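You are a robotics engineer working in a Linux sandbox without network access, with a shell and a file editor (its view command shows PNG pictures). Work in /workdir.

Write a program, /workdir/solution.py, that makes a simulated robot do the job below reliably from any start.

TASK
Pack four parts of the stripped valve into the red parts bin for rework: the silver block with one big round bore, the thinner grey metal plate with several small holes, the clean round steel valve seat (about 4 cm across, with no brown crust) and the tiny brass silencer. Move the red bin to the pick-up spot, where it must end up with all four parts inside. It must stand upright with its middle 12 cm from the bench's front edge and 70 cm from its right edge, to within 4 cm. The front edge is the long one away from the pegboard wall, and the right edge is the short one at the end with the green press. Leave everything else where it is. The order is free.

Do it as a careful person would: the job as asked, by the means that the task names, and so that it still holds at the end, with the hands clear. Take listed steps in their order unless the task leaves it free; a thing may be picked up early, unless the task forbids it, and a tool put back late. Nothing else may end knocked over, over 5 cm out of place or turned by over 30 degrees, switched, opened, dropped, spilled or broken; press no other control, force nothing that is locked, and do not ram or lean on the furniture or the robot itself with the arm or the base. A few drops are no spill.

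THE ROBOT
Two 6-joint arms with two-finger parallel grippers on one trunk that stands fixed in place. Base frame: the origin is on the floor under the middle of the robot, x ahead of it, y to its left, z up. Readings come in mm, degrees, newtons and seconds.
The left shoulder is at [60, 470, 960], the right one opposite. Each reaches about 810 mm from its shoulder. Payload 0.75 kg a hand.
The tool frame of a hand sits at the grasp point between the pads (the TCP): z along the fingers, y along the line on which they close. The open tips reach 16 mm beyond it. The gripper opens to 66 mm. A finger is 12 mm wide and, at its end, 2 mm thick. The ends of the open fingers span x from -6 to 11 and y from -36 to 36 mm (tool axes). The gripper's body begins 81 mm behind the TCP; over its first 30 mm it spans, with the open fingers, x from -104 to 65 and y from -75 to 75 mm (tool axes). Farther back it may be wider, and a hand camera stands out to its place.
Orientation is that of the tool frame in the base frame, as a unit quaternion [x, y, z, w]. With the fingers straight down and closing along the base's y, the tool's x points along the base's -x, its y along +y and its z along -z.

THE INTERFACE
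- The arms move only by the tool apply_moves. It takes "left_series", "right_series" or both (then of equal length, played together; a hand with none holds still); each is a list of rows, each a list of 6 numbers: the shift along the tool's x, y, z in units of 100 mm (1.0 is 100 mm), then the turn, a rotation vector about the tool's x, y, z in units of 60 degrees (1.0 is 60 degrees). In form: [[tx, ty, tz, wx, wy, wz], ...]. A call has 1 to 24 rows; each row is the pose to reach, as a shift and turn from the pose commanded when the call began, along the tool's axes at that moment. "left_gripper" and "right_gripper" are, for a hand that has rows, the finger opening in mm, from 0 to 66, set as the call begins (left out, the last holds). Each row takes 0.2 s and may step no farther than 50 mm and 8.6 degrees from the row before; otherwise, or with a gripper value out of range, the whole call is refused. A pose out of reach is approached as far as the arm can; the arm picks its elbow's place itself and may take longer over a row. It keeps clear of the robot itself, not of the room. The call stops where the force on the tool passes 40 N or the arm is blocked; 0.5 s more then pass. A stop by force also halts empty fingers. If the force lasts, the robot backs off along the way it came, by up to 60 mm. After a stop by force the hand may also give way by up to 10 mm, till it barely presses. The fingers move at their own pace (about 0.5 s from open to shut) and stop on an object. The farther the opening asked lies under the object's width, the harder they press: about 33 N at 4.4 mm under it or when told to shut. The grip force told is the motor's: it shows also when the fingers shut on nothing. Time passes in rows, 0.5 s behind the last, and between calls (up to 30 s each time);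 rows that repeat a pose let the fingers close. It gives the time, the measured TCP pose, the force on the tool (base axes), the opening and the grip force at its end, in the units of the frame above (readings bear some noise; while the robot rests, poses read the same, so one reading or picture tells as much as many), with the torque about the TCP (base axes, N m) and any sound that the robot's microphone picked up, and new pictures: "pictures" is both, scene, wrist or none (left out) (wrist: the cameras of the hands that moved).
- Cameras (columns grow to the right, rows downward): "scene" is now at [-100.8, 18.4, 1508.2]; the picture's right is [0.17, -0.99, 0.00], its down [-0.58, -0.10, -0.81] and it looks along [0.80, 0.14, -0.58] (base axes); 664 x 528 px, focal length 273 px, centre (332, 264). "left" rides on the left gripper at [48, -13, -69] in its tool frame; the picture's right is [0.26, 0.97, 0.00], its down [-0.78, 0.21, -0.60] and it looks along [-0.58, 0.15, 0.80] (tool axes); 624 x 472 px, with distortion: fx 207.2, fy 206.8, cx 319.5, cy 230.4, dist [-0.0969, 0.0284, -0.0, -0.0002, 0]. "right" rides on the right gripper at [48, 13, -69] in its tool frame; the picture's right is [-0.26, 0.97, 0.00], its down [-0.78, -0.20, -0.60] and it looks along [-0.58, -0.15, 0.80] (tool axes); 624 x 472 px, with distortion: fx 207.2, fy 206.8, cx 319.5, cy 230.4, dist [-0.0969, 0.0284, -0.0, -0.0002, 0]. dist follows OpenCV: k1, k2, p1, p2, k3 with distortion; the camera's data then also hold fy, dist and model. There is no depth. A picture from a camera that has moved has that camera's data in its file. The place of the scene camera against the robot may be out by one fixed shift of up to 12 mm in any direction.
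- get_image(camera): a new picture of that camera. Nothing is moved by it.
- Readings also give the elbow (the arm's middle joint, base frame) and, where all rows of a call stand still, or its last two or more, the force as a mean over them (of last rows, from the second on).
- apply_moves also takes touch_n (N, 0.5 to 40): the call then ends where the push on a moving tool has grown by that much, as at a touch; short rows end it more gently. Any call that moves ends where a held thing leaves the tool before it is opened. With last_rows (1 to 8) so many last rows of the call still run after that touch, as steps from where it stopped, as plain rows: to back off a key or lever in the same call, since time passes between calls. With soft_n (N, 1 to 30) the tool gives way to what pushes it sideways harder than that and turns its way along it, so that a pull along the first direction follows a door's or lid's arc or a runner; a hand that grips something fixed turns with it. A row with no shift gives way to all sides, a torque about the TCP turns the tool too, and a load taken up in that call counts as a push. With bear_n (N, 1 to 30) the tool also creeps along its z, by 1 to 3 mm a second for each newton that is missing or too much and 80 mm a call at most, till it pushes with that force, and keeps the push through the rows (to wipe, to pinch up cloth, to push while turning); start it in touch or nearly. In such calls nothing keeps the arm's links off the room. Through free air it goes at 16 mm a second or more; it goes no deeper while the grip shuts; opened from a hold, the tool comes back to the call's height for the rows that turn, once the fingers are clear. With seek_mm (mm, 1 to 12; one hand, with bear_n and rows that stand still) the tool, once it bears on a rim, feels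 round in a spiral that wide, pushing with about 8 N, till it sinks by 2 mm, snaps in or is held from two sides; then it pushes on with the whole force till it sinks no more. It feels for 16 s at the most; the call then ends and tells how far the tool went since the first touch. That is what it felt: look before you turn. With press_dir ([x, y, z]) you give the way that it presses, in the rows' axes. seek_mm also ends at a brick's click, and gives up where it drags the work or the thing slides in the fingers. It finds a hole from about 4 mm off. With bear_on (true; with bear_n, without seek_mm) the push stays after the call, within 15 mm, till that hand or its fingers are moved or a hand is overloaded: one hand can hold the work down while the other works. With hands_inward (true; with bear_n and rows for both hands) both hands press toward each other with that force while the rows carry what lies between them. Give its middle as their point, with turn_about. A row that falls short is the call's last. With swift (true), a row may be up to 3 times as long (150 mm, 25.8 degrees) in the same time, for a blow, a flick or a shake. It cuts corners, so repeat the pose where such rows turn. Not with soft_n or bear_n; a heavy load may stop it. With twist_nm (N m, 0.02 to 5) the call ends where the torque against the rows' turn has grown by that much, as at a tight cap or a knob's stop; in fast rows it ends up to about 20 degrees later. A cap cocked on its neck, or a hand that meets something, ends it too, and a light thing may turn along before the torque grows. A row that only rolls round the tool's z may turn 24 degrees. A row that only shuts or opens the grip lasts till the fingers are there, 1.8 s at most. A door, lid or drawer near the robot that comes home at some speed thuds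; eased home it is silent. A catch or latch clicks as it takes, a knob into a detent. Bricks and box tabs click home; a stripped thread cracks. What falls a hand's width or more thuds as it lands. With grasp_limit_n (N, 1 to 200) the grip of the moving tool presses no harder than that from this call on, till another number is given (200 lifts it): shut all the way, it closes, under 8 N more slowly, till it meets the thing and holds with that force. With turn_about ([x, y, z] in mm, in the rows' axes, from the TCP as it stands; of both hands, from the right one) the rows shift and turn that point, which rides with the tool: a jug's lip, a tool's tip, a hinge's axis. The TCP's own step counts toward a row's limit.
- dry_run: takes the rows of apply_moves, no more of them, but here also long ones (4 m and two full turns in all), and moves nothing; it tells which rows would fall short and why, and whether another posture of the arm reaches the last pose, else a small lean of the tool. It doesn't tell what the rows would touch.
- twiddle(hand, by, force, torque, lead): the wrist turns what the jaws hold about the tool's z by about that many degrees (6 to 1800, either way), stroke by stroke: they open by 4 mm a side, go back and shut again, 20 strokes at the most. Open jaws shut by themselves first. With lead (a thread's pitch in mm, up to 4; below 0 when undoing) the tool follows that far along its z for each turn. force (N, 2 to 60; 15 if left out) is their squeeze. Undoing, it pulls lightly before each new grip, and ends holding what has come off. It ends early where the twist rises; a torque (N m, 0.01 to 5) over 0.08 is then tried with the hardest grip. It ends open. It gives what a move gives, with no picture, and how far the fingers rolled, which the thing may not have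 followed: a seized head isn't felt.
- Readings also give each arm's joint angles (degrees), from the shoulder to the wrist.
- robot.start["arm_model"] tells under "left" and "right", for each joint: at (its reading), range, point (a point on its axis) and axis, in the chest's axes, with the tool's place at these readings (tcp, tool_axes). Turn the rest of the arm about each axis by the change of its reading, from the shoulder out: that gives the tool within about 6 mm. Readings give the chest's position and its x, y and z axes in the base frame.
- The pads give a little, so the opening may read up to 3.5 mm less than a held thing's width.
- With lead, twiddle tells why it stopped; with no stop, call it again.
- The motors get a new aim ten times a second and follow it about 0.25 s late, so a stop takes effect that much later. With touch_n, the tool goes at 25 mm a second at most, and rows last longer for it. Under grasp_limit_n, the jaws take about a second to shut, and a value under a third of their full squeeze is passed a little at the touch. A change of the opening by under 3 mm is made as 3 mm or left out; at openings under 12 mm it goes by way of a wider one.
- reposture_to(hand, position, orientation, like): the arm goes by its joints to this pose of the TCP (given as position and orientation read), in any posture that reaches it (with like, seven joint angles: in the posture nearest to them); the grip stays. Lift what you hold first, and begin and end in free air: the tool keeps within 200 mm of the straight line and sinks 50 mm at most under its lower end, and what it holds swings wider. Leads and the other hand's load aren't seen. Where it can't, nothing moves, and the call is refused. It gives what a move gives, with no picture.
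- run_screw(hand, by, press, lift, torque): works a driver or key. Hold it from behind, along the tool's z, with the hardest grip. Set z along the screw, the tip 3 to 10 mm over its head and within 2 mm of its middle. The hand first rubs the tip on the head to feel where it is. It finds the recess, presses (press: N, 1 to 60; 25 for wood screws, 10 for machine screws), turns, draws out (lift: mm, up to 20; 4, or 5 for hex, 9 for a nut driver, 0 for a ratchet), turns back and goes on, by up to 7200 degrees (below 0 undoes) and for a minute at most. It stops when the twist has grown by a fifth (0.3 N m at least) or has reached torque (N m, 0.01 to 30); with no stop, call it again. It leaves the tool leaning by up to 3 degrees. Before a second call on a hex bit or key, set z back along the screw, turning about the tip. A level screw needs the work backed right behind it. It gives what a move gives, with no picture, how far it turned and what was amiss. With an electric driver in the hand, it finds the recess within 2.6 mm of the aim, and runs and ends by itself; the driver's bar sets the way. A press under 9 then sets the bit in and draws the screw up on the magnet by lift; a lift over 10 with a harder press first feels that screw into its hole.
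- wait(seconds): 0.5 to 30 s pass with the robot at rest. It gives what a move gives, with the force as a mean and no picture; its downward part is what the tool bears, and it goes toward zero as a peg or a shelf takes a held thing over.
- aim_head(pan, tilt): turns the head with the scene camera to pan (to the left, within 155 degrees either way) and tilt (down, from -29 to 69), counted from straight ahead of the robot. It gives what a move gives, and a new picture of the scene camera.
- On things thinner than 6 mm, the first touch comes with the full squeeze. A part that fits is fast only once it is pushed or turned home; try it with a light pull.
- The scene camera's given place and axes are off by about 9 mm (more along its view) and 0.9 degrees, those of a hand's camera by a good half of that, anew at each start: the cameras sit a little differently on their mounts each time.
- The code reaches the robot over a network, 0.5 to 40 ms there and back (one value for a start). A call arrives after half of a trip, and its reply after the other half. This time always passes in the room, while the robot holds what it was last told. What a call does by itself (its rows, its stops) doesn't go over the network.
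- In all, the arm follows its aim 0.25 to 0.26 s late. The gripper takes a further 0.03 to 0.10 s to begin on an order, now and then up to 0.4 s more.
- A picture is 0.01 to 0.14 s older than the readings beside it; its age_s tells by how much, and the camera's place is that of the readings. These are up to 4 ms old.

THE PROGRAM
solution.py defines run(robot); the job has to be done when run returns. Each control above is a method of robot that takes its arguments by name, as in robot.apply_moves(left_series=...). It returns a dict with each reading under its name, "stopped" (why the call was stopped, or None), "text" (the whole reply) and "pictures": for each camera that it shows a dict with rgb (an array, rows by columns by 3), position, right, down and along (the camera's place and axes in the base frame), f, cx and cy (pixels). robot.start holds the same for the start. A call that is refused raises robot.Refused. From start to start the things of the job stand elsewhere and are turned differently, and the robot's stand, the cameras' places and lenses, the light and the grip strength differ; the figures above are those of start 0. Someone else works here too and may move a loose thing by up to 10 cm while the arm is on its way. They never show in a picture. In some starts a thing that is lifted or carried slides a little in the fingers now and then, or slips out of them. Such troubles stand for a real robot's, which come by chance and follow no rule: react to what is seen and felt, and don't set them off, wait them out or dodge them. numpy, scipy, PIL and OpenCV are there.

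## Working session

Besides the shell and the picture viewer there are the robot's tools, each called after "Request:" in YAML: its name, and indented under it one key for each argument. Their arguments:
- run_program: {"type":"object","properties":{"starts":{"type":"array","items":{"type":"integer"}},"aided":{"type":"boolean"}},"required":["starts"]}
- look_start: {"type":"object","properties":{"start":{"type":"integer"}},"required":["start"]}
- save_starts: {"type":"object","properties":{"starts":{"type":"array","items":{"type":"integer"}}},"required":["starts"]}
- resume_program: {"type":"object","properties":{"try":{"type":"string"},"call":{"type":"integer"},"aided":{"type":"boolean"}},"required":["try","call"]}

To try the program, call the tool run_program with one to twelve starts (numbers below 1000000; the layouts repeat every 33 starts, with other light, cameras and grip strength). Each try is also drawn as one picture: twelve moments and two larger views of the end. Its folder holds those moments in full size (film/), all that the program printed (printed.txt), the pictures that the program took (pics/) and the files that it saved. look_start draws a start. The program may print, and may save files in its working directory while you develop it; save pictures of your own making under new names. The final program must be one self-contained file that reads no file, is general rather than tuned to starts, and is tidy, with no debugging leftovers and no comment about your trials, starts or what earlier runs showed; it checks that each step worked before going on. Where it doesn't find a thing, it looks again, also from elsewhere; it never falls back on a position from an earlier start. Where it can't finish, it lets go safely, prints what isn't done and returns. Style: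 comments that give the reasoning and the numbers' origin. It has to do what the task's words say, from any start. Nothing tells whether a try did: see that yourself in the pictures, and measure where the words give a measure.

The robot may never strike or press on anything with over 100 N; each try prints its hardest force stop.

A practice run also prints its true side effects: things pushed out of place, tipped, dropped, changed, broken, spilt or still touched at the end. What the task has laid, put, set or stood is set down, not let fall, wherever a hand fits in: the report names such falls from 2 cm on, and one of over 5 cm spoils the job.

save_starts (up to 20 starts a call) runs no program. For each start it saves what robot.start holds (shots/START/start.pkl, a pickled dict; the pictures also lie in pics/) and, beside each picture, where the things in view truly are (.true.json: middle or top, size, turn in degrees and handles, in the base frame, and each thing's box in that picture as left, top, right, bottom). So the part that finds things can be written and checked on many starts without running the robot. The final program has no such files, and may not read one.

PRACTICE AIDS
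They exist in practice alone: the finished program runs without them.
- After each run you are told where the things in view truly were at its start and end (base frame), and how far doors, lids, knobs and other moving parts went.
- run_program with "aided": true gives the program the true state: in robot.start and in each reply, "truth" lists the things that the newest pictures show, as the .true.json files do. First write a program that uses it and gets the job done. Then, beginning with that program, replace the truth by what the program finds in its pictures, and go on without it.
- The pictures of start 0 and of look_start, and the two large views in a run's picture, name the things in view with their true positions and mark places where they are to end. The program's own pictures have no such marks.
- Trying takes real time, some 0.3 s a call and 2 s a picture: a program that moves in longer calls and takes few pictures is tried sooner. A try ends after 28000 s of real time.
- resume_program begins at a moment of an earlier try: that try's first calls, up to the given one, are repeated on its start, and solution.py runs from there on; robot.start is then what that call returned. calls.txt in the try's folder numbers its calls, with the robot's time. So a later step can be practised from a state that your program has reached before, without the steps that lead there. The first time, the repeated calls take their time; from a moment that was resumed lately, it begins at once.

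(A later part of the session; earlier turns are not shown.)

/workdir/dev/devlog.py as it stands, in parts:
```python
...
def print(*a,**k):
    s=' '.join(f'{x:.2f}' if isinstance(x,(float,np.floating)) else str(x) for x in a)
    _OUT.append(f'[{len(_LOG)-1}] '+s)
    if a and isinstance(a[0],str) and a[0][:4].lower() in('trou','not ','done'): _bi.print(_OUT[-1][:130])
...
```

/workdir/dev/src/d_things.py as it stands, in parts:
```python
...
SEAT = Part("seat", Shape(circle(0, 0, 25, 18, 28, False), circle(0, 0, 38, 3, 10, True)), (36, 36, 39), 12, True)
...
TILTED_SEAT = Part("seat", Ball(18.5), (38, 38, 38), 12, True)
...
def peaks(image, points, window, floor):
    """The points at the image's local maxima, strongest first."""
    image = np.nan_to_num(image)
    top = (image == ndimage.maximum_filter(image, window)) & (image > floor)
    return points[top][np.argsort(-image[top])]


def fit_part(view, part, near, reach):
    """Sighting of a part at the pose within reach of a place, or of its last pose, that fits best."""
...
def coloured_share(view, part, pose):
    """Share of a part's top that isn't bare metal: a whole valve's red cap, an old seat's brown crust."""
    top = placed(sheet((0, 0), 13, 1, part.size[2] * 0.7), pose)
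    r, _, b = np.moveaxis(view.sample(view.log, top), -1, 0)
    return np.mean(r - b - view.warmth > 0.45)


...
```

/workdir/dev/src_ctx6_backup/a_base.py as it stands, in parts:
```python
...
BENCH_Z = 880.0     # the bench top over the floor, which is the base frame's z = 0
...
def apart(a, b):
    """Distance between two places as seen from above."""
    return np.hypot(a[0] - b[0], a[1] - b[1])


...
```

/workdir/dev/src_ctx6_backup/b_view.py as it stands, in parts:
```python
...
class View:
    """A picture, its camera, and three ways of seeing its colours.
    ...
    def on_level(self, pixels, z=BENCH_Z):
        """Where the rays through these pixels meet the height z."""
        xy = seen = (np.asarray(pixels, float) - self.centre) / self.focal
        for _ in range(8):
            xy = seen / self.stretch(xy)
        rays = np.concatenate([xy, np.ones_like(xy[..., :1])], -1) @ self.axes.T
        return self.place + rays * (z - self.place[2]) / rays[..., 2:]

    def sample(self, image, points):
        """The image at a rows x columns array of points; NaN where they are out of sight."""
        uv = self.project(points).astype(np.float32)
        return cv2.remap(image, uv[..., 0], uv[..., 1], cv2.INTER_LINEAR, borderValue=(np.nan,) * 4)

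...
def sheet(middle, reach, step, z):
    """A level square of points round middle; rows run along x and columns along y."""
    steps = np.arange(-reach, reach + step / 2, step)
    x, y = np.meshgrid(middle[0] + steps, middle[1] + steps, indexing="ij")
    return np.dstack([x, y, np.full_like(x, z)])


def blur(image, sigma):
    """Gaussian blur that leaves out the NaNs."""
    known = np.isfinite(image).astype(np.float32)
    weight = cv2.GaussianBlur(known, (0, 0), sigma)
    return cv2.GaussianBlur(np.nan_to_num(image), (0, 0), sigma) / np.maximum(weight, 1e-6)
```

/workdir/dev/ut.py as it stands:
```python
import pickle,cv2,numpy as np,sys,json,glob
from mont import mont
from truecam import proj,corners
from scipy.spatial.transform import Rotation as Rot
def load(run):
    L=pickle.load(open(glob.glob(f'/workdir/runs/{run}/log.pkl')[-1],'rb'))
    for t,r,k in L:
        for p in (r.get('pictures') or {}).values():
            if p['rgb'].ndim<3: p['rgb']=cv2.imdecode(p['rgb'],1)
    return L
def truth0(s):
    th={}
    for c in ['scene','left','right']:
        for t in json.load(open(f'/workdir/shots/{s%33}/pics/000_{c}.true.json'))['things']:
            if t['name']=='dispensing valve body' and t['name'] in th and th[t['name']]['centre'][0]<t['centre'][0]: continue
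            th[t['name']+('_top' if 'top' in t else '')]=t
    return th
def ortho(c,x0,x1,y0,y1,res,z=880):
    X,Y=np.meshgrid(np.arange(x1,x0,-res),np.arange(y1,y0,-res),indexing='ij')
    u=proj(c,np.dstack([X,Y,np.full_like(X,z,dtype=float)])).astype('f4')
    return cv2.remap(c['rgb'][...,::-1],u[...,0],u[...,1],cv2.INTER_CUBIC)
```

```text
truly, at the end (base frame, mm): valve seat middle [314.0, -349.0, 903.0], turned 19.0 degrees; cylinder block middle [347.0, -313.0, 898.0], turned -102.0 degrees; manifold plate middle [341.0, -259.0, 892.0], turned -96.0 degrees; rework bin middle [332.0, -303.0, 920.0], turned 165.0 degrees; workbench top top [530.0, 50.0, 880.0], turned -90.0 degrees; blue rag middle [329.0, -643.0, 881.0], its own corners [[191.0, -526.0, 881.0], [207.0, -764.0, 881.0], [450.0, -752.0, 881.0], [435.0, -514.0, 882.0]], 100% lying open; test record slip middle [275.0, -816.0, 881.0], its own corners [[225.0, -782.0, 880.0], [225.0, -850.0, 880.0], [325.0, -850.0, 880.0], [325.0, -782.0, 880.0]], 100% lying open; test record slip middle [279.0, -888.0, 881.0], its own corners [[229.0, -854.0, 880.0], [229.0, -922.0, 880.0], [329.0, -922.0, 880.0], [329.0, -854.0, 880.0]], 100% lying open; ink pad middle [385.0, -845.0, 886.0], turned -88.0 degrees; test record slip middle [275.0, -960.0, 881.0], its own corners [[225.0, -926.0, 880.0], [225.0, -994.0, 881.0], [325.0, -994.0, 880.0], [325.0, -926.0, 880.0]], 100% lying open; bronze bush middle [495.0, -780.0, 912.0], slid to 0.0 (shut 0.0, open 10.0); solenoid coil middle [490.0, 525.0, 895.0], turned -80.0 degrees; rubber stamp middle [390.0, -945.0, 918.0], turned -90.0 degrees; stem guide block middle [495.0, -780.0, 895.0], turned -82.0 degrees; cross screwdriver middle [505.0, -620.0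, 895.0], turned 86.0 degrees; bronze bush middle [490.0, -865.0, 912.0], slid to 0.0 (shut 0.0, open 10.0)
truly, parts that move: coil tester switch turns from -25 (shut) to 25 (open) degrees: -25 at the start, -25 to -25 on the way, -25 at the end; measure button slides from 0 (shut) to 3 (open) mm: -0 at the start, -0 to -0 on the way, -0 at the end; parts scale tare button slides from 0 (shut) to 2 (open) mm: -0 at the start, -0 to -0 on the way, -0 at the end; vice jaw slides from 0 (shut) to 80 (open) mm: 0 at the start, 0 to 0 on the way, 0 at the end; vice screw bar turns from 0 (shut) to 200 (open) degrees: 0 at the start, 0 to 0 on the way, 0 at the end; gland nut turns from 0 (shut) to 360 (open) degrees: 0 at the start, 0 to 0 on the way, 0 at the end; bronze bush slides from 0 (shut) to 10 (open) mm: 0 at the start, 0 to 0 on the way, 0 at the end; clamp pad slides from 0 (shut) to 3 (open) mm: -0 at the start, -0 to -0 on the way, -0 at the end
Trouble: the block is no longer under the hand
Done: the full bin is at the pick-up spot.

start 207: the program ran to its end; ended at 599 s after 476 calls; force stops 0; side effects: none; picture: runs/026_start207/film.png
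truly, at the start (base frame, mm): valve seat middle [491.0, 166.0, 899.0], turned 16.0 degrees; rework bin top [379.0, 0.0, 884.0], turned -82.0 degrees; cylinder block middle [341.0, 114.0, 894.0], turned -97.0 degrees; manifold plate middle [401.0, 227.0, 888.0], turned -145.0 degrees; rework bin middle [379.0, 0.0, 920.0], turned -82.0 degrees; workbench top top [580.0, 100.0, 880.0], turned -90.0 degrees; dust cap middle [555.0, -205.0, 948.0], turned -86.0 degrees; dispensing valve body middle [554.0, -205.0, 916.0], turned -86.0 degrees; gland nut middle [603.0, 214.0, 891.0], turned to 0.0 degrees (shut 0.0, open 360.0); coil connector middle [609.0, 237.0, 891.0], turned -88.0 degrees; dust cap middle [650.0, -210.0, 948.0], turned -97.0 degrees
truly, at the end (base frame, mm): valve seat middle [422.0, -249.0, 903.0], turned -69.0 degrees; rework bin top [375.0, -248.0, 884.0], turned -83.0 degrees; cylinder block middle [382.0, -233.0, 898.0], turned -173.0 degrees; manifold plate middle [335.0, -253.0, 892.0], turned -173.0 degrees; rework bin middle [375.0, -248.0, 920.0], turned -83.0 degrees; workbench top top [580.0, 100.0, 880.0], turned -90.0 degrees; test record slip middle [325.0, -766.0, 881.0], its own corners [[275.0, -732.0, 880.0], [275.0, -800.0, 880.0], [375.0, -800.0, 880.0], [375.0, -732.0, 880.0]], 100% lying open; test record slip middle [329.0, -838.0, 881.0], its own corners [[279.0, -804.0, 880.0], [279.0, -872.0, 880.0], [379.0, -872.0, 880.0], [379.0, -804.0, 880.0]], 100% lying open; blue rag middle [379.0, -593.0, 881.0], its own corners [[241.0, -476.0, 881.0], [257.0, -714.0, 881.0], [500.0, -702.0, 881.0], [485.0, -464.0, 882.0]], 100% lying open; ink pad middle [435.0, -795.0, 886.0], turned -88.0 degrees; test record slip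 middle [325.0, -910.0, 881.0], its own corners [[275.0, -876.0, 880.0], [275.0, -944.0, 881.0], [375.0, -944.0, 880.0], [375.0, -876.0, 880.0]], 100% lying open; rubber stamp middle [440.0, -895.0, 918.0], turned -90.0 degrees; stem guide block middle [545.0, -730.0, 895.0], turned -82.0 degrees; solenoid coil middle [540.0, 575.0, 895.0], turned -80.0 degrees; stem guide block middle [540.0, -815.0, 895.0], turned -96.0 degrees; cross screwdriver middle [555.0, -570.0, 895.0], turned 86.0 degrees
truly, parts that move: gland nut turns from 0 (shut) to 360 (open) degrees: 0 at the start, 0 to 0 on the way, 0 at the end; vice jaw slides from 0 (shut) to 80 (open) mm: 0 at the start, 0 to 0 on the way, 0 at the end; parts scale tare button slides from 0 (shut) to 2 (open) mm: -0 at the start, -0 to -0 on the way, -0 at the end; bronze bush slides from 0 (shut) to 10 (open) mm: 0 at the start, 0 to 0 on the way, 0 at the end; coil tester switch turns from -25 (shut) to 25 (open) degrees: -25 at the start, -25 to -25 on the way, -25 at the end; clamp pad slides from 0 (shut) to 3 (open) mm: -0 at the start, -0 to -0 on the way, -0 at the end; tester power switch turns from -25 (shut) to 25 (open) degrees: -25 at the start, -25 to -25 on the way, -25 at the end; clamp bar turns from -3 (shut) to 90 (open) degrees: 82 at the start, 82 to 82 on the way, 82 at the end
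Done: the full bin is at the pick-up spot.

start 208: the program ran to its end; ended at 1133 s after 881 calls; force stops 0; side effects: none; picture: runs/026_start208/film.png
truly, at the start (base frame, mm): valve seat middle [450.0, 150.0, 899.0], turned -149.0 degrees; rework bin top [350.0, -70.0, 884.0], turned 77.0 degrees; cylinder block middle [229.0, 149.0, 894.0], turned -175.0 degrees; manifold plate middle [424.0, 215.0, 888.0], turned 83.0 degrees; rework bin middle [350.0, -70.0, 920.0], turned 77.0 degrees; workbench top top [530.0, 100.0, 880.0], turned -90.0 degrees; dust cap middle [505.0, -205.0, 948.0], turned -86.0 degrees; dispensing valve body middle [504.0, -205.0, 916.0], turned -86.0 degrees; dust cap middle [600.0, -210.0, 948.0], turned -97.0 degrees; gland nut middle [553.0, 214.0, 891.0], turned to 0.0 degrees (shut 0.0, open 360.0); coil connector middle [559.0, 237.0, 891.0], turned -88.0 degrees; dispensing valve body middle [599.0, -210.0, 916.0], turned -97.0 degrees; hex key middle [495.0, -370.0, 881.0], turned -85.0 degrees; piston middle [631.0, 121.0, 894.0], turned 96.0 degrees; solenoid valve middle [615.0, 233.0, 891.0], turned -88.0 degrees
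truly, at the end (base frame, mm): rework bin top [321.0, -253.0, 884.0], turned 75.0 degrees; cylinder block middle [312.0, -268.0, 898.0], turned 163.0 degrees; manifold plate middle [361.0, -265.0, 892.0], turned -14.0 degrees; rework bin middle [321.0, -253.0, 920.0], turned 75.0 degrees; workbench top top [530.0, 100.0, 880.0], turned -90.0 degrees; test record slip middle [275.0, -766.0, 881.0], its own corners [[225.0, -732.0, 880.0], [225.0, -800.0, 880.0], [325.0, -800.0, 880.0], [325.0, -732.0, 880.0]], 100% lying open; blue rag middle [329.0, -593.0, 881.0], its own corners [[191.0, -476.0, 881.0], [207.0, -714.0, 881.0], [450.0, -702.0, 881.0], [435.0, -464.0, 882.0]], 100% lying open; test record slip middle [279.0, -838.0, 881.0], its own corners [[229.0, -804.0, 880.0], [229.0, -872.0, 880.0], [329.0, -872.0, 880.0], [329.0, -804.0, 880.0]], 100% lying open; ink pad middle [385.0, -795.0, 886.0], turned -88.0 degrees; test record slip middle [275.0, -910.0, 881.0], its own corners [[225.0, -876.0, 880.0], [225.0, -944.0, 881.0], [325.0, -944.0, 880.0], [325.0, -876.0, 880.0]], 100% lying open; rubber stamp middle [390.0, -895.0, 918.0], turned -90.0 degrees; parts scale tare button middle [479.0, 705.0, 899.0], slid to -0.0 (shut 0.0, open 2.0); stem guide block middle [495.0, -730.0, 895.0], turned -82.0 degrees; bronze bush middle [490.0, -815.0, 912.0], slid to 0.0 (shut 0.0, open 10.0); solenoid coil middle [490.0, 575.0, 895.0], turned -80.0 degrees; stem guide block middle [490.0, -815.0, 895.0], turned -96.0 degrees
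truly, parts that move: gland nut turns from 0 (shut) to 360 (open) degrees: 0 at the start, 0 to 0 on the way, 0 at the end; vice jaw slides from 0 (shut) to 80 (open) mm: 0 at the start, 0 to 0 on the way, 0 at the end; vice screw bar turns from 0 (shut) to 200 (open) degrees: 0 at the start, 0 to 0 on the way, 0 at the end; coil tester switch turns from -25 (shut) to 25 (open) degrees: -25 at the start, -25 to -25 on the way, -25 at the end; bronze bush slides from 0 (shut) to 10 (open) mm: 0 at the start, 0 to 0 on the way, 0 at the end; parts scale tare button slides from 0 (shut) to 2 (open) mm: -0 at the start, -0 to -0 on the way, -0 at the end; clamp pad slides from 0 (shut) to 3 (open) mm: -0 at the start, -0 to -0 on the way, -0 at the end; clamp bar turns from -3 (shut) to 90 (open) degrees: 82 at the start, 82 to 82 on the way, 82 at the end
Trouble: the plate is no longer under the hand
Trouble: stopped in row 5 (right hand): the held thing left the tool; the commanded pose is now the measured one
Trouble: the seat is not where it was
Trouble: the seat is not where it was
Trouble: the seat is no longer under the hand
Trouble: the seat is no longer under the hand
Trouble: the fingers did not shut on the seat as they should
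Trouble: the seat is not where it was
Done: the full bin is at the pick-up spot.

start 209: the program ran to its end; ended at 501 s after 397 calls; force stops 0; side effects: none; picture: runs/026_start209/film.png
truly, at the start (base frame, mm): valve seat middle [418.0, 77.0, 899.0], turned -61.0 degrees; rework bin top [270.0, 1.0, 884.0], turned -79.0 degrees; brass silencer middle [392.0, -156.0, 886.0], turned -113.0 degrees; cylinder block middle [410.0, 280.0, 894.0], turned -134.0 degrees; manifold plate middle [295.0, 320.0, 888.0], turned -78.0 degrees; rework bin middle [270.0, 1.0, 920.0], turned -79.0 degrees; workbench top top [530.0, 150.0, 880.0], turned -90.0 degrees; blue rag middle [329.0, -543.0, 881.0], its own corners [[191.0, -426.0, 881.0], [207.0, -664.0, 881.0], [450.0, -652.0, 881.0], [435.0, -414.0, 882.0]], 100% lying open; cross screwdriver middle [505.0, -520.0, 895.0], turned 86.0 degrees; hex key middle [495.0, -320.0, 881.0], turned -85.0 degrees; gland nut middle [553.0, 264.0, 891.0], turned to 0.0 degrees (shut 0.0, open 360.0); test record slip middle [275.0, -716.0, 881.0], its own corners [[225.0, -682.0, 880.0], [225.0, -750.0, 880.0], [325.0, -750.0, 880.0], [325.0, -682.0, 880.0]], 100% lying open; bronze bush middle [495.0, -680.0, 912.0], slid to 0.0 (shut 0.0, open 10.0); coil connector middle [559.0, 287.0, 891.0], turned -88.0 degrees; stem guide block middle [495.0, -680.0, 895.0], turned -82.0 degrees; ink pad middle [385.0, -745.0, 886.0], turned -88.0 degrees
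truly, at the end (base frame, mm): valve seat middle [357.0, -192.0, 903.0], turned -134.0 degrees; rework bin top [309.0, -202.0, 884.0], turned -75.0 degrees; cylinder block middle [311.0, -182.0, 898.0], turned -163.0 degrees; manifold plate middle [272.0, -213.0, 892.0], turned -164.0 degrees; rework bin middle [309.0, -202.0, 920.0], turned -75.0 degrees; workbench top top [530.0, 150.0, 880.0], turned -90.0 degrees; test record slip middle [275.0, -716.0, 881.0], its own corners [[225.0, -682.0, 880.0], [225.0, -750.0, 880.0], [325.0, -750.0, 880.0], [325.0, -682.0, 880.0]], 100% lying open; test record slip middle [279.0, -788.0, 881.0], its own corners [[229.0, -754.0, 880.0], [229.0, -822.0, 880.0], [329.0, -822.0, 880.0], [329.0, -754.0, 880.0]], 100% lying open; blue rag middle [329.0, -543.0, 881.0], its own corners [[191.0, -426.0, 881.0], [207.0, -664.0, 881.0], [450.0, -652.0, 881.0], [435.0, -414.0, 882.0]], 100% lying open; test record slip middle [275.0, -860.0, 881.0], its own corners [[225.0, -826.0, 880.0], [225.0, -894.0, 881.0], [325.0, -894.0, 880.0], [325.0, -826.0, 880.0]], 100% lying open; ink pad middle [385.0, -745.0, 886.0], turned -88.0 degrees; rubber stamp middle [390.0, -845.0, 918.0], turned -90.0 degrees; stem guide block middle [495.0, -680.0, 895.0], turned -82.0 degrees; stem guide block middle [490.0, -765.0, 895.0], turned -96.0 degrees; coil tester switch middle [478.0, 525.0, 892.0], turned to -25.0 degrees (shut -25.0, open 25.0); cross screwdriver middle [505.0, -520.0, 895.0], turned 86.0 degrees
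truly, parts that move: gland nut turns from 0 (shut) to 360 (open) degrees: 0 at the start, 0 to 0 on the way, 0 at the end; bronze bush slides from 0 (shut) to 10 (open) mm: 0 at the start, 0 to 0 on the way, 0 at the end; vice jaw slides from 0 (shut) to 80 (open) mm: 0 at the start, 0 to 0 on the way, 0 at the end; clamp pad slides from 0 (shut) to 3 (open) mm: -0 at the start, -0 to -0 on the way, -0 at the end; clamp bar turns from -3 (shut) to 90 (open) degrees: 82 at the start, 82 to 82 on the way, 82 at the end; coil tester switch turns from -25 (shut) to 25 (open) degrees: -25 at the start, -25 to -25 on the way, -25 at the end; parts scale tare button slides from 0 (shut) to 2 (open) mm: -0 at the start, -0 to -0 on the way, -0 at the end; measure button slides from 0 (shut) to 3 (open) mm: -0 at the start, -0 to -0 on the way, -0 at the end
Done: the full bin is at the pick-up spot.

start 210: the program ran to its end; ended at 649 s after 521 calls; force stops 0; side effects: none; picture: runs/026_start210/film.png
truly, at the start (base frame, mm): valve seat middle [512.0, 277.0, 899.0], turned 79.0 degrees; rework bin top [439.0, -47.0, 884.0], turned -95.0 degrees; cylinder block middle [317.0, 274.0, 894.0], turned -57.0 degrees; manifold plate middle [381.0, 121.0, 888.0], turned -41.0 degrees; rework bin middle [439.0, -47.0, 920.0], turned -95.0 degrees; workbench top top [580.0, 100.0, 880.0], turned -90.0 degrees; vice jaw middle [260.0, 960.0, 950.0], slid to 0.0 (shut 0.0, open 80.0); dust cap middle [555.0, -205.0, 948.0], turned -86.0 degrees; vice screw bar middle [185.0, 960.0, 926.0], turned to 0.0 degrees (shut 0.0, open 200.0); parts scale tare button middle [529.0, 705.0, 899.0], slid to -0.0 (shut 0.0, open 2.0); dispensing valve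 body middle [554.0, -205.0, 916.0], turned -86.0 degrees; solenoid coil middle [540.0, 575.0, 895.0], turned -80.0 degrees; coil tester switch middle [528.0, 475.0, 892.0], turned to -25.0 degrees (shut -25.0, open 25.0); solenoid coil middle [595.0, 580.0, 895.0], turned -98.0 degrees; dust cap middle [650.0, -210.0, 948.0], turned -97.0 degrees
truly, at the end (base frame, mm): valve seat middle [420.0, -257.0, 903.0], turned -16.0 degrees; rework bin top [373.0, -250.0, 884.0], turned -94.0 degrees; cylinder block middle [381.0, -234.0, 898.0], turned 176.0 degrees; manifold plate middle [334.0, -248.0, 892.0], turned -2.0 degrees; rework bin middle [373.0, -250.0, 920.0], turned -94.0 degrees; workbench top top [580.0, 100.0, 880.0], turned -90.0 degrees; test record slip middle [325.0, -766.0, 881.0], its own corners [[275.0, -732.0, 880.0], [275.0, -800.0, 880.0], [375.0, -800.0, 880.0], [375.0, -732.0, 880.0]], 100% lying open; test record slip middle [329.0, -838.0, 881.0], its own corners [[279.0, -804.0, 880.0], [279.0, -872.0, 880.0], [379.0, -872.0, 880.0], [379.0, -804.0, 880.0]], 100% lying open; blue rag middle [379.0, -593.0, 881.0], its own corners [[241.0, -476.0, 881.0], [257.0, -714.0, 881.0], [500.0, -702.0, 881.0], [485.0, -464.0, 882.0]], 100% lying open; test record slip middle [325.0, -910.0, 881.0], its own corners [[275.0, -876.0, 880.0], [275.0, -944.0, 881.0], [375.0, -944.0, 880.0], [375.0, -876.0, 880.0]], 100% lying open; ink pad middle [435.0, -795.0, 886.0], turned -88.0 degrees; rubber stamp middle [440.0, -895.0, 918.0], turned -90.0 degrees; stem guide block middle [545.0, -730.0, 895.0], turned -82.0 degrees; solenoid coil middle [540.0, 575.0, 895.0], turned -80.0 degrees; stem guide block middle [540.0, -815.0, 895.0], turned -96.0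 degrees
truly, parts that move: vice jaw slides from 0 (shut) to 80 (open) mm: 0 at the start, 0 to 0 on the way, 0 at the end; vice screw bar turns from 0 (shut) to 200 (open) degrees: 0 at the start, 0 to 0 on the way, 0 at the end; parts scale tare button slides from 0 (shut) to 2 (open) mm: -0 at the start, -0 to -0 on the way, -0 at the end; coil tester switch turns from -25 (shut) to 25 (open) degrees: -25 at the start, -25 to -25 on the way, -25 at the end; bronze bush slides from 0 (shut) to 10 (open) mm: 0 at the start, 0 to 0 on the way, 0 at the end; gland nut turns from 0 (shut) to 360 (open) degrees: 0 at the start, 0 to 0 on the way, 0 at the end; measure button slides from 0 (shut) to 3 (open) mm: -0 at the start, -0 to -0 on the way, -0 at the end; gauge lifting lever turns from 0 (shut) to 48 (open) degrees: -0 at the start, -0 to -0 on the way, -0 at the end
Trouble: stopped in row 9 (left hand): the held thing left the tool; the commanded pose is now the measured one
Done: the full bin is at the pick-up spot.

start 211: the program ran to its end; ended at 618 s after 495 calls; force stops 0; side effects: none; picture: runs/026_start211/film.png
truly, at the start (base frame, mm): valve seat middle [536.0, 259.0, 899.0], turned -165.0 degrees; rework bin top [364.0, -40.0, 884.0], turned 158.0 degrees; brass silencer middle [390.0, -273.0, 886.0], turned -106.0 degrees; cylinder block middle [478.0, 184.0, 894.0], turned -168.0 degrees; manifold plate middle [310.0, 265.0, 888.0], turned 16.0 degrees; rework bin middle [364.0, -40.0, 920.0], turned 158.0 degrees; workbench top top [580.0, 100.0, 880.0], turned -90.0 degrees; dust cap middle [555.0, -205.0, 948.0], turned -86.0 degrees; dispensing valve body middle [554.0, -205.0, 916.0], turned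 -86.0 degrees; gland nut middle [603.0, 214.0, 891.0], turned to 0.0 degrees (shut 0.0, open 360.0); coil connector middle [609.0, 237.0, 891.0], turned -88.0 degrees; measure button middle [565.0, 405.0, 918.0], slid to -0.0 (shut 0.0, open 3.0); grease brush middle [600.0, 335.0, 883.0], turned 2.0 degrees; solenoid valve middle [665.0, 233.0, 891.0], turned -88.0 degrees; dust cap middle [650.0, -210.0, 948.0], turned -97.0 degrees
truly, at the end (base frame, mm): valve seat middle [354.0, -270.0, 903.0], turned -7.0 degrees; cylinder block middle [387.0, -245.0, 903.0], turned 8.0 degrees; manifold plate middle [385.0, -197.0, 892.0], turned -108.0 degrees; rework bin middle [370.0, -235.0, 920.0], turned 160.0 degrees; workbench top top [580.0, 100.0, 880.0], turned -90.0 degrees; test record slip middle [325.0, -766.0, 881.0], its own corners [[275.0, -732.0, 880.0], [275.0, -800.0, 880.0], [375.0, -800.0, 880.0], [375.0, -732.0, 880.0]], 100% lying open; test record slip middle [329.0, -838.0, 881.0], its own corners [[279.0, -804.0, 880.0], [279.0, -872.0, 880.0], [379.0, -872.0, 880.0], [379.0, -804.0, 880.0]], 100% lying open; blue rag middle [379.0, -593.0, 881.0], its own corners [[241.0, -476.0, 881.0], [257.0, -714.0, 881.0], [500.0, -702.0, 881.0], [485.0, -464.0, 882.0]], 100% lying open; test record slip middle [325.0, -910.0, 881.0], its own corners [[275.0, -876.0, 880.0], [275.0, -944.0, 881.0], [375.0, -944.0, 880.0], [375.0, -876.0, 880.0]], 100% lying open; ink pad middle [435.0, -795.0, 886.0], turned -88.0 degrees; rubber stamp middle [440.0, -895.0, 918.0], turned -90.0 degrees; stem guide block middle [545.0, -730.0, 895.0], turned -82.0 degrees; solenoid coil middle [540.0, 575.0, 895.0], turned -80.0 degrees; stem guide block middle [540.0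, -815.0, 895.0], turned -96.0 degrees
truly, parts that move: gland nut turns from 0 (shut) to 360 (open) degrees: 0 at the start, 0 to 0 on the way, 0 at the end; measure button slides from 0 (shut) to 3 (open) mm: -0 at the start, -0 to -0 on the way, -0 at the end; vice jaw slides from 0 (shut) to 80 (open) mm: 0 at the start, 0 to 0 on the way, 0 at the end; parts scale tare button slides from 0 (shut) to 2 (open) mm: -0 at the start, -0 to -0 on the way, -0 at the end; bronze bush slides from 0 (shut) to 10 (open) mm: 0 at the start, 0 to 0 on the way, 0 at the end; coil tester switch turns from -25 (shut) to 25 (open) degrees: -25 at the start, -25 to -25 on the way, -25 at the end; clamp pad slides from 0 (shut) to 3 (open) mm: -0 at the start, -0 to -0 on the way, -0 at the end; clamp bar turns from -3 (shut) to 90 (open) degrees: 82 at the start, 82 to 82 on the way, 82 at the end
Trouble: the block is no longer under the hand
Trouble: stopped in row 5 (right hand): the held thing left the tool; the commanded pose is now the measured one
Done: the full bin is at the pick-up spot.
```

```bash
cd /workdir; cat > dev/last.py <<'E'
import sys,glob,json,numpy as np,cv2
# last wrist picture of each clean try, cropped round the red bin
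ims=[]
for d in sorted(glob.glob(f'/workdir/runs/{sys.argv[1]}_start*')):
    fs=sorted(glob.glob(d+'/pics/*_right.png'),key=lambda f:int(f.split('/')[-1].split('_')[0]))
    im=cv2.imread(fs[-1]);b,g,r=im.astype(float).transpose(2,0,1)
    m=((r-g)/(r+g+25)>.2).astype('u1');m=cv2.morphologyEx(m,cv2.MORPH_OPEN,np.ones((5,5)))
    n,l,st,c=cv2.connectedComponentsWithStats(m);k=1+st[1:,4].argmax();x,y,w,h=st[k,:4];cx,cy=x+w//2,y+h//2
    p=cv2.copyMakeBorder(im,150,150,150,150,0)[cy+150-135:cy+150+135,cx+150-135:cx+150+135]
    p=cv2.resize(p,(450,450),interpolation=cv2.INTER_CUBIC);p=(255*(p/255.)**.7).astype('u1')
    cv2.putText(p,d.split('start')[1],(5,25),0,.9,(0,255,0),2);ims.append(p)
while len(ims)%4: ims.append(ims[0]*0)
cv2.imwrite('/workdir/v/last.png',np.vstack([np.hstack(ims[i:i+4]) for i in range(0,len(ims),4)]))
E
python dev/last.py 026
```

```text
(no output)
```

View /workdir/v/last.png

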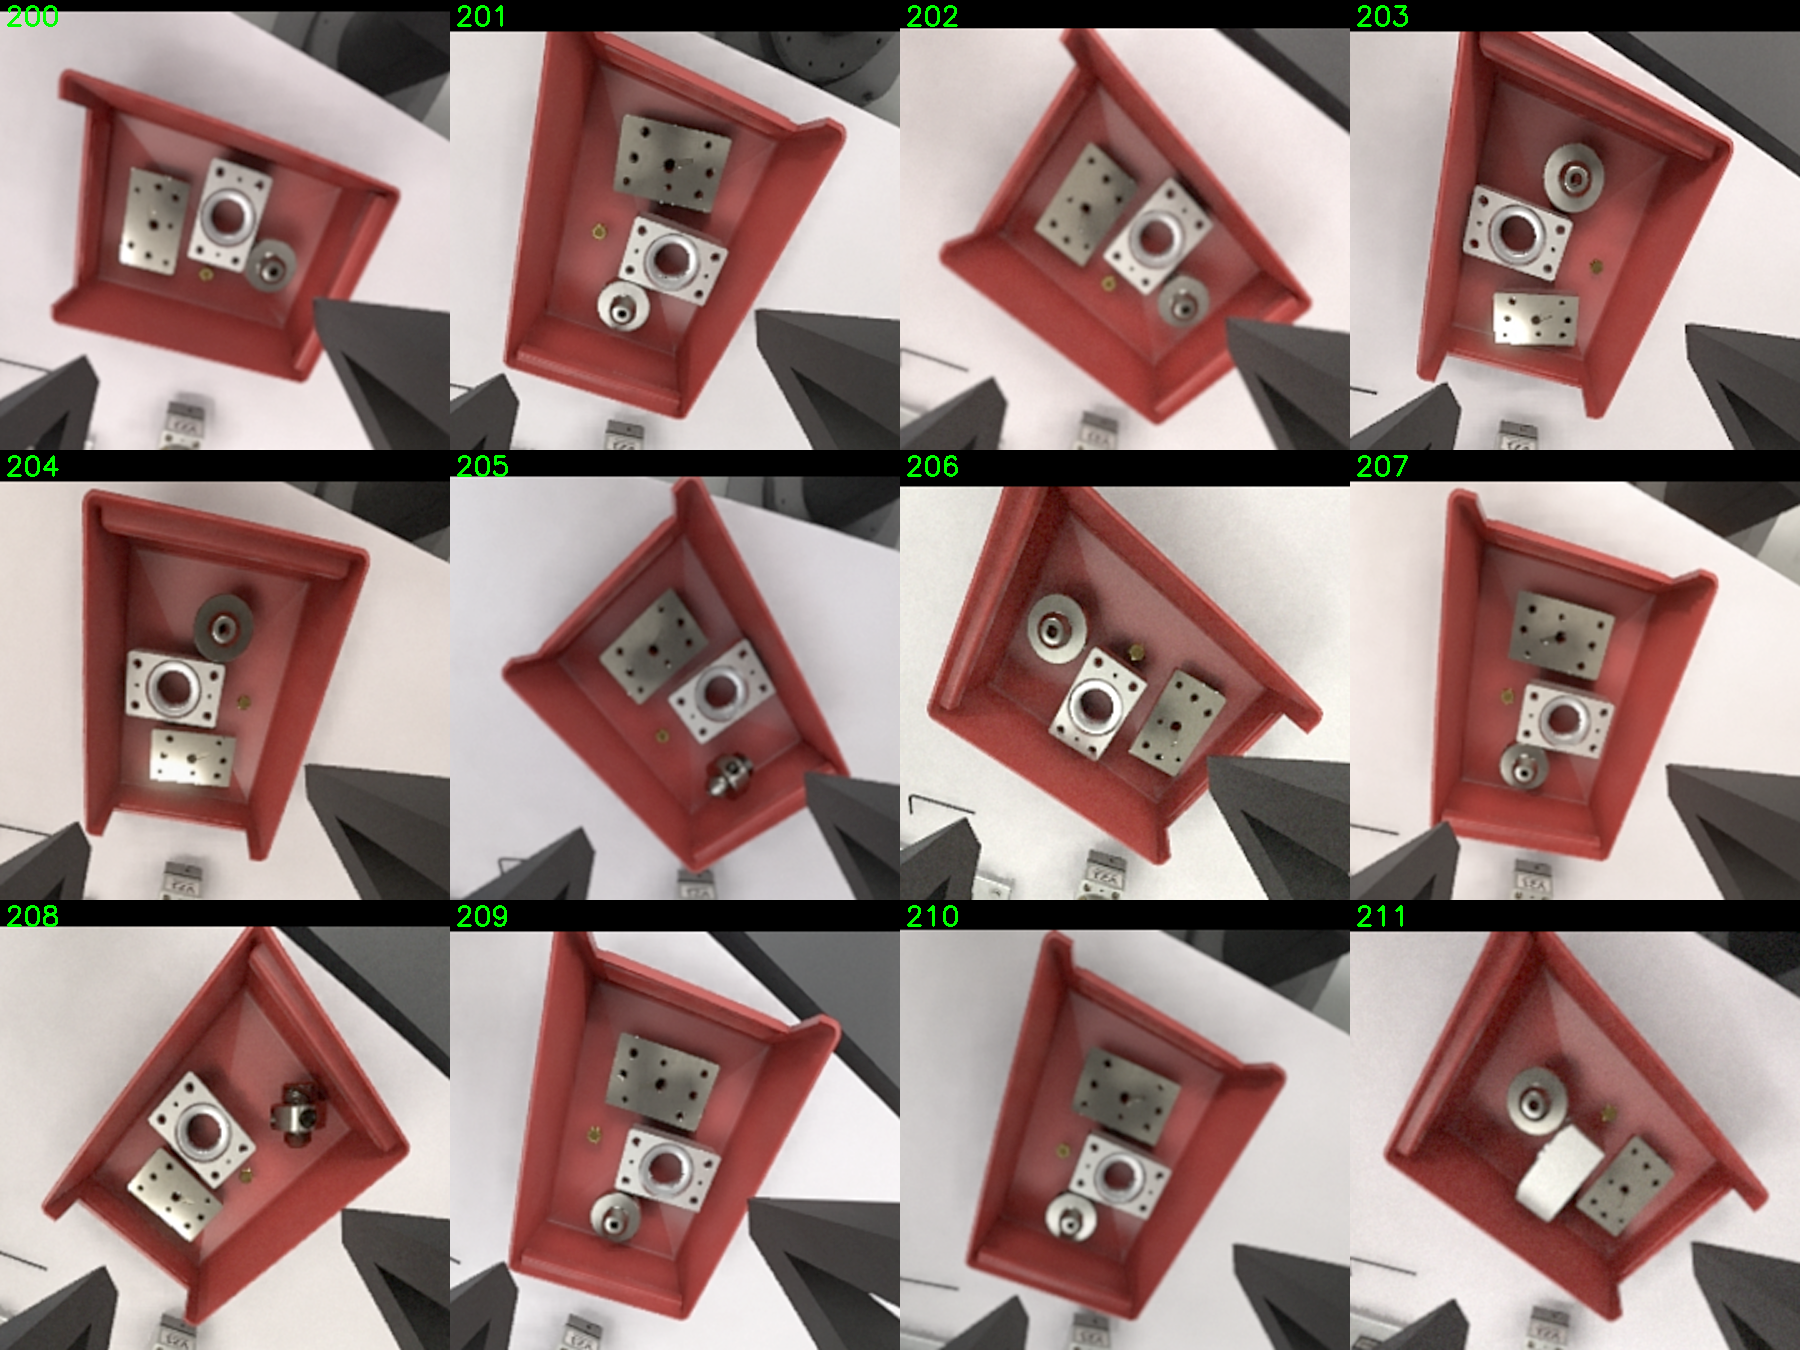

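View /workdir/runs/026_start208/film.png

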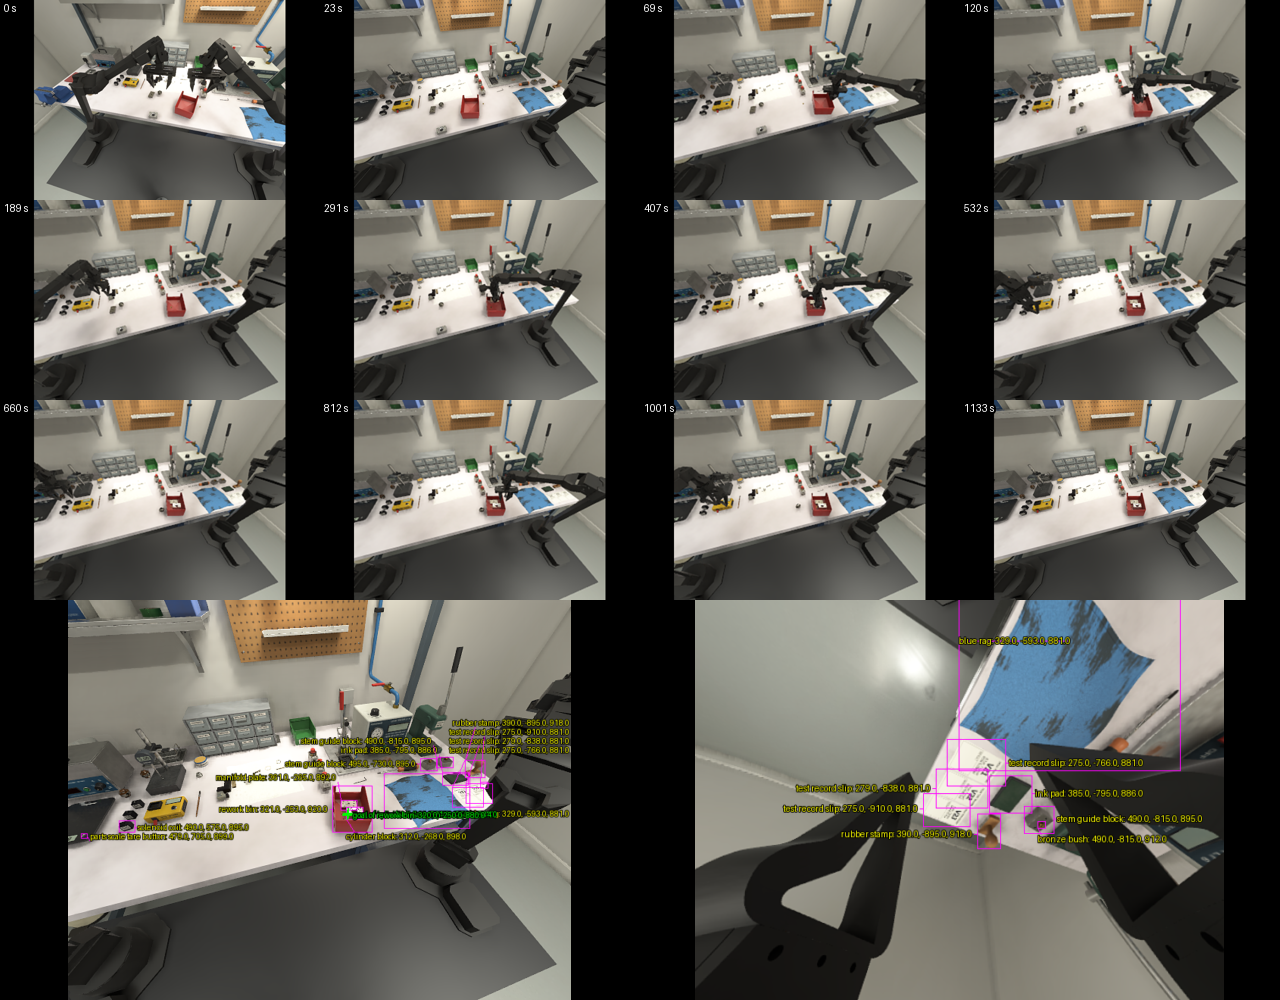

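```bash
cd /workdir/runs/026_start208; ls; ls film; ls pics | grep png | tr '\n' ' '; grep -n "left the tool\|thud" calls.txt | head; sed -n 1,3p calls.txt; cat printed.txt
```

```text
calls.txt
film
film.png
pics
printed.txt
solution.py
00_0s.png
01_23s.png
02_69s.png
03_120s.png
04_189s.png
05_291s.png
06_407s.png
07_532s.png
08_660s.png
09_812s.png
10_1001s.png
11_1133s.png
000_left.png 000_right.png 000_scene.png 005_scene.png 006_scene.png 007_scene.png 009_scene.png 010_scene.png 011_scene.png 012_scene.png 016_left.png 022_right.png 024_right.png 030_right.png 046_right.png 048_right.png 050_right.png 053_right.png 070_right.png 073_right.png 079_right.png 081_right.png 094_right.png 101_right.png 130_right.png 133_right.png 138_right.png 152_right.png 154_right.png 156_right.png 158_right.png 172_right.png 177_left.png 182_left.png 184_left.png 189_left.png 191_left.png 196_left.png 198_left.png 207_left.png 213_left.png 233_right.png 238_right.png 241_right.png 251_right.png 260_right.png 290_right.png 296_left.png 301_left.png 304_left.png 314_left.png 333_right.png 339_right.png 344_right.png 354_right.png 363_right.png 391_right.png 397_left.png 402_left.png 406_left.png 419_left.png 423_left.png 444_right.png 448_right.png 450_right.png 462_right.png 473_right.png 475_right.png 477_right.png 479_right.png 481_right.png 487_left.png 489_left.png 491_left.png 493_left.png 495_left.png 497_left.png 501_right.png 503_right.png 505_right.png 508_right.png 510_right.png 513_right.png 515_right.png 517_right.png 519_right.png 524_left.png 526_left.png 528_left.png 530_left.png 532_left.png 534_left.png 536_left.png 538_left.png 542_right.png 544_right.png 546_right.png 548_right.png 551_right.png 553_right.png 555_right.png 557_right.png 559_right.png 563_left.png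 565_left.png 567_left.png 569_left.png 571_left.png 574_left.png 576_left.png 578_left.png 582_right.png 584_right.png 586_right.png 588_right.png 590_right.png 594_left.png 597_left.png 599_left.png 601_left.png 603_left.png 605_left.png 609_right.png 611_right.png 613_right.png 615_right.png 617_right.png 619_right.png 622_right.png 624_right.png 626_right.png 630_left.png 632_left.png 634_left.png 636_left.png 638_left.png 640_left.png 642_left.png 644_left.png 649_right.png 651_right.png 653_right.png 655_right.png 657_right.png 661_right.png 665_right.png 670_right.png 683_right.png 685_right.png 687_right.png 689_right.png 697_right.png 701_left.png 703_left.png 705_left.png 707_left.png 712_left.png 718_left.png 732_left.png 736_left.png 743_right.png 747_right.png 750_right.png 765_right.png 772_right.png 774_right.png 776_right.png 778_right.png 783_left.png 785_left.png 787_left.png 789_left.png 791_left.png 793_left.png 795_left.png 798_left.png 802_right.png 804_right.png 806_right.png 808_right.png 810_right.png 812_right.png 815_right.png 817_right.png 819_right.png 823_left.png 825_left.png 828_left.png 830_left.png 832_left.png 834_left.png 838_right.png 840_right.png 842_right.png 844_right.png 846_right.png 851_right.png 853_right.png 865_right.png 872_right.png 899_right.png 901_scene.png 904_right.png 909_right.png 921_right.png 923_right.png 925_right.png 927_right.png 936_right.png 938_scene.png 1 4.2 s apply_moves
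2 6.6 s apply_moves
3 7.5 s apply_moves
Trouble: the plate is no longer under the hand
Trouble: stopped in row 5 (right hand): the held thing left the tool; the commanded pose is now the measured one
Trouble: the seat is not where it was
Trouble: the seat is not where it was
Trouble: the seat is no longer under the hand
Trouble: the seat is no longer under the hand
Trouble: the fingers did not shut on the seat as they should
Trouble: the seat is not where it was
Done: the full bin is at the pick-up spot.
```

```bash
cd /workdir; cat > dev/mont.py <<'E'
import sys,glob,numpy as np,cv2
run,cols,scale=sys.argv[1],int(sys.argv[2]),float(sys.argv[3]);ims=[]
for n in sys.argv[4:]:
    f=glob.glob(f'/workdir/runs/{run}/pics/{int(n):03d}_*.png')[0];im=cv2.imread(f)[:472,:624].copy()
    im=cv2.resize(im,None,fx=scale,fy=scale,interpolation=cv2.INTER_AREA if scale<1 else cv2.INTER_CUBIC)
    cv2.putText(im,f.split('/')[-1][:-4],(5,20),0,.6,(0,255,0),2);ims.append(im)
while len(ims)%cols: ims.append(ims[0]*0)
cv2.imwrite('/workdir/v/m.png',np.vstack([np.hstack(ims[i:i+cols]) for i in range(0,len(ims),cols)]))
E
python dev/mont.py 026_start208 4 0.75 462 473 475 477 479 481 501 503 505 508 510 513
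```

```text
(no output)
```

View /workdir/v/m.png

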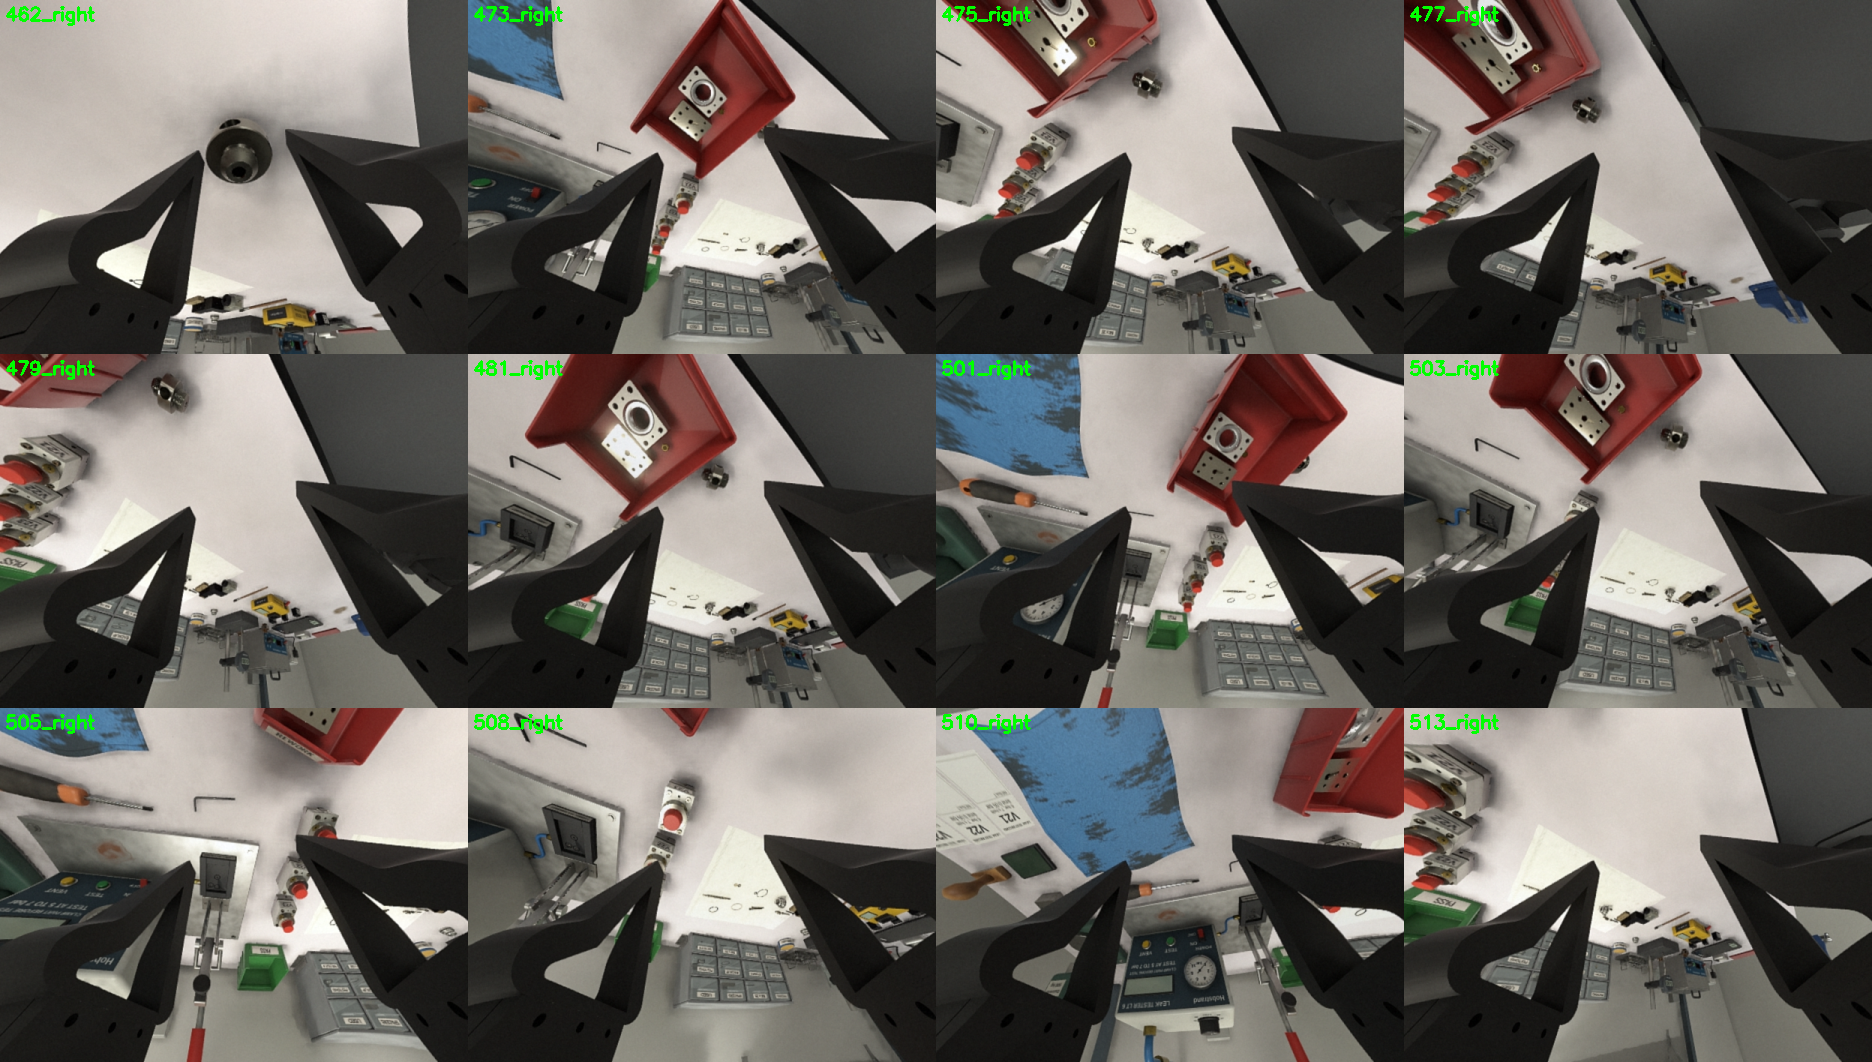

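```bash
cd /workdir/dev; cat ../runs/026_start208/pics/475_right.json | head -c 900; echo; cat > pv.py <<'E'
from dv import *
import json
def pview(run,n,shift=None):
    f=glob.glob(f'/workdir/runs/{run}/pics/{int(n):03d}_*.png')[0];j=json.load(open(f[:-4]+'.json'))
    j['rgb']=cv2.imread(f)[...,::-1].copy();v=View(j);v.rgb=j['rgb'].astype('f4')
    return v
E
cat > t208.py <<'E'
from pv import *
for n,px in ((475,(282,112)),(477,(242,147)),(479,(226,52)),(481,(329,163)),(503,(360,111))):
    v=pview('026_start208',n);p=v.on_level(px,899);p[2]=880
    s=fit_part(v,TILTED_SEAT,p,16);s2=fit_part(v,SEAT,p,16)
    points = sheet(p, 190, 2, BENCH_Z + 20)
    bright, green = np.moveaxis(v.sample(v.tones, points), -1, 0);metal = green - bright / 2
    spots = peaks((blur(metal, 5) - blur(metal, 15)) * np.isfinite(metal), points, 15, 0.05)
    print(n,p,s.pose,round(s.certainty,2),round(coloured_share(v,s.part,s.pose),2),'stand',round(s2.certainty,2),'rank',[i for i,q in enumerate(spots) if apart(q,p)<25],len(spots))
E
python t208.py
```

```text
{"position": [261.9, -132.1, 1129.2], "right": [-0.6769, 0.7361, -0.0051], "down": [0.587, 0.5441, 0.5995], "along": [0.4441, 0.4028, -0.8004], "f": 207.2, "cx": 319.5, "cy": 230.4, "fy": 206.8, "dist": [-0.0969, 0.0284, -0.0, -0.0002, 0], "model": "radial", "age_s": 0.108}Traceback (most recent call last):
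  File "/workdir/dev/t208.py", line 1, in <module>
    from pv import *
  File "/workdir/dev/pv.py", line 1, in <module>
    from dv import *
  File "/workdir/dev/dv.py", line 2, in <module>
    from ut import *
  File "/workdir/dev/ut.py", line 2, in <module>
    from mont import mont
  File "/workdir/dev/mont.py", line 2, in <module>
    run,cols,scale=sys.argv[1],int(sys.argv[2]),float(sys.argv[3]);ims=[]
                   ~~~~~~~~^^^
IndexError: list index out of range
```

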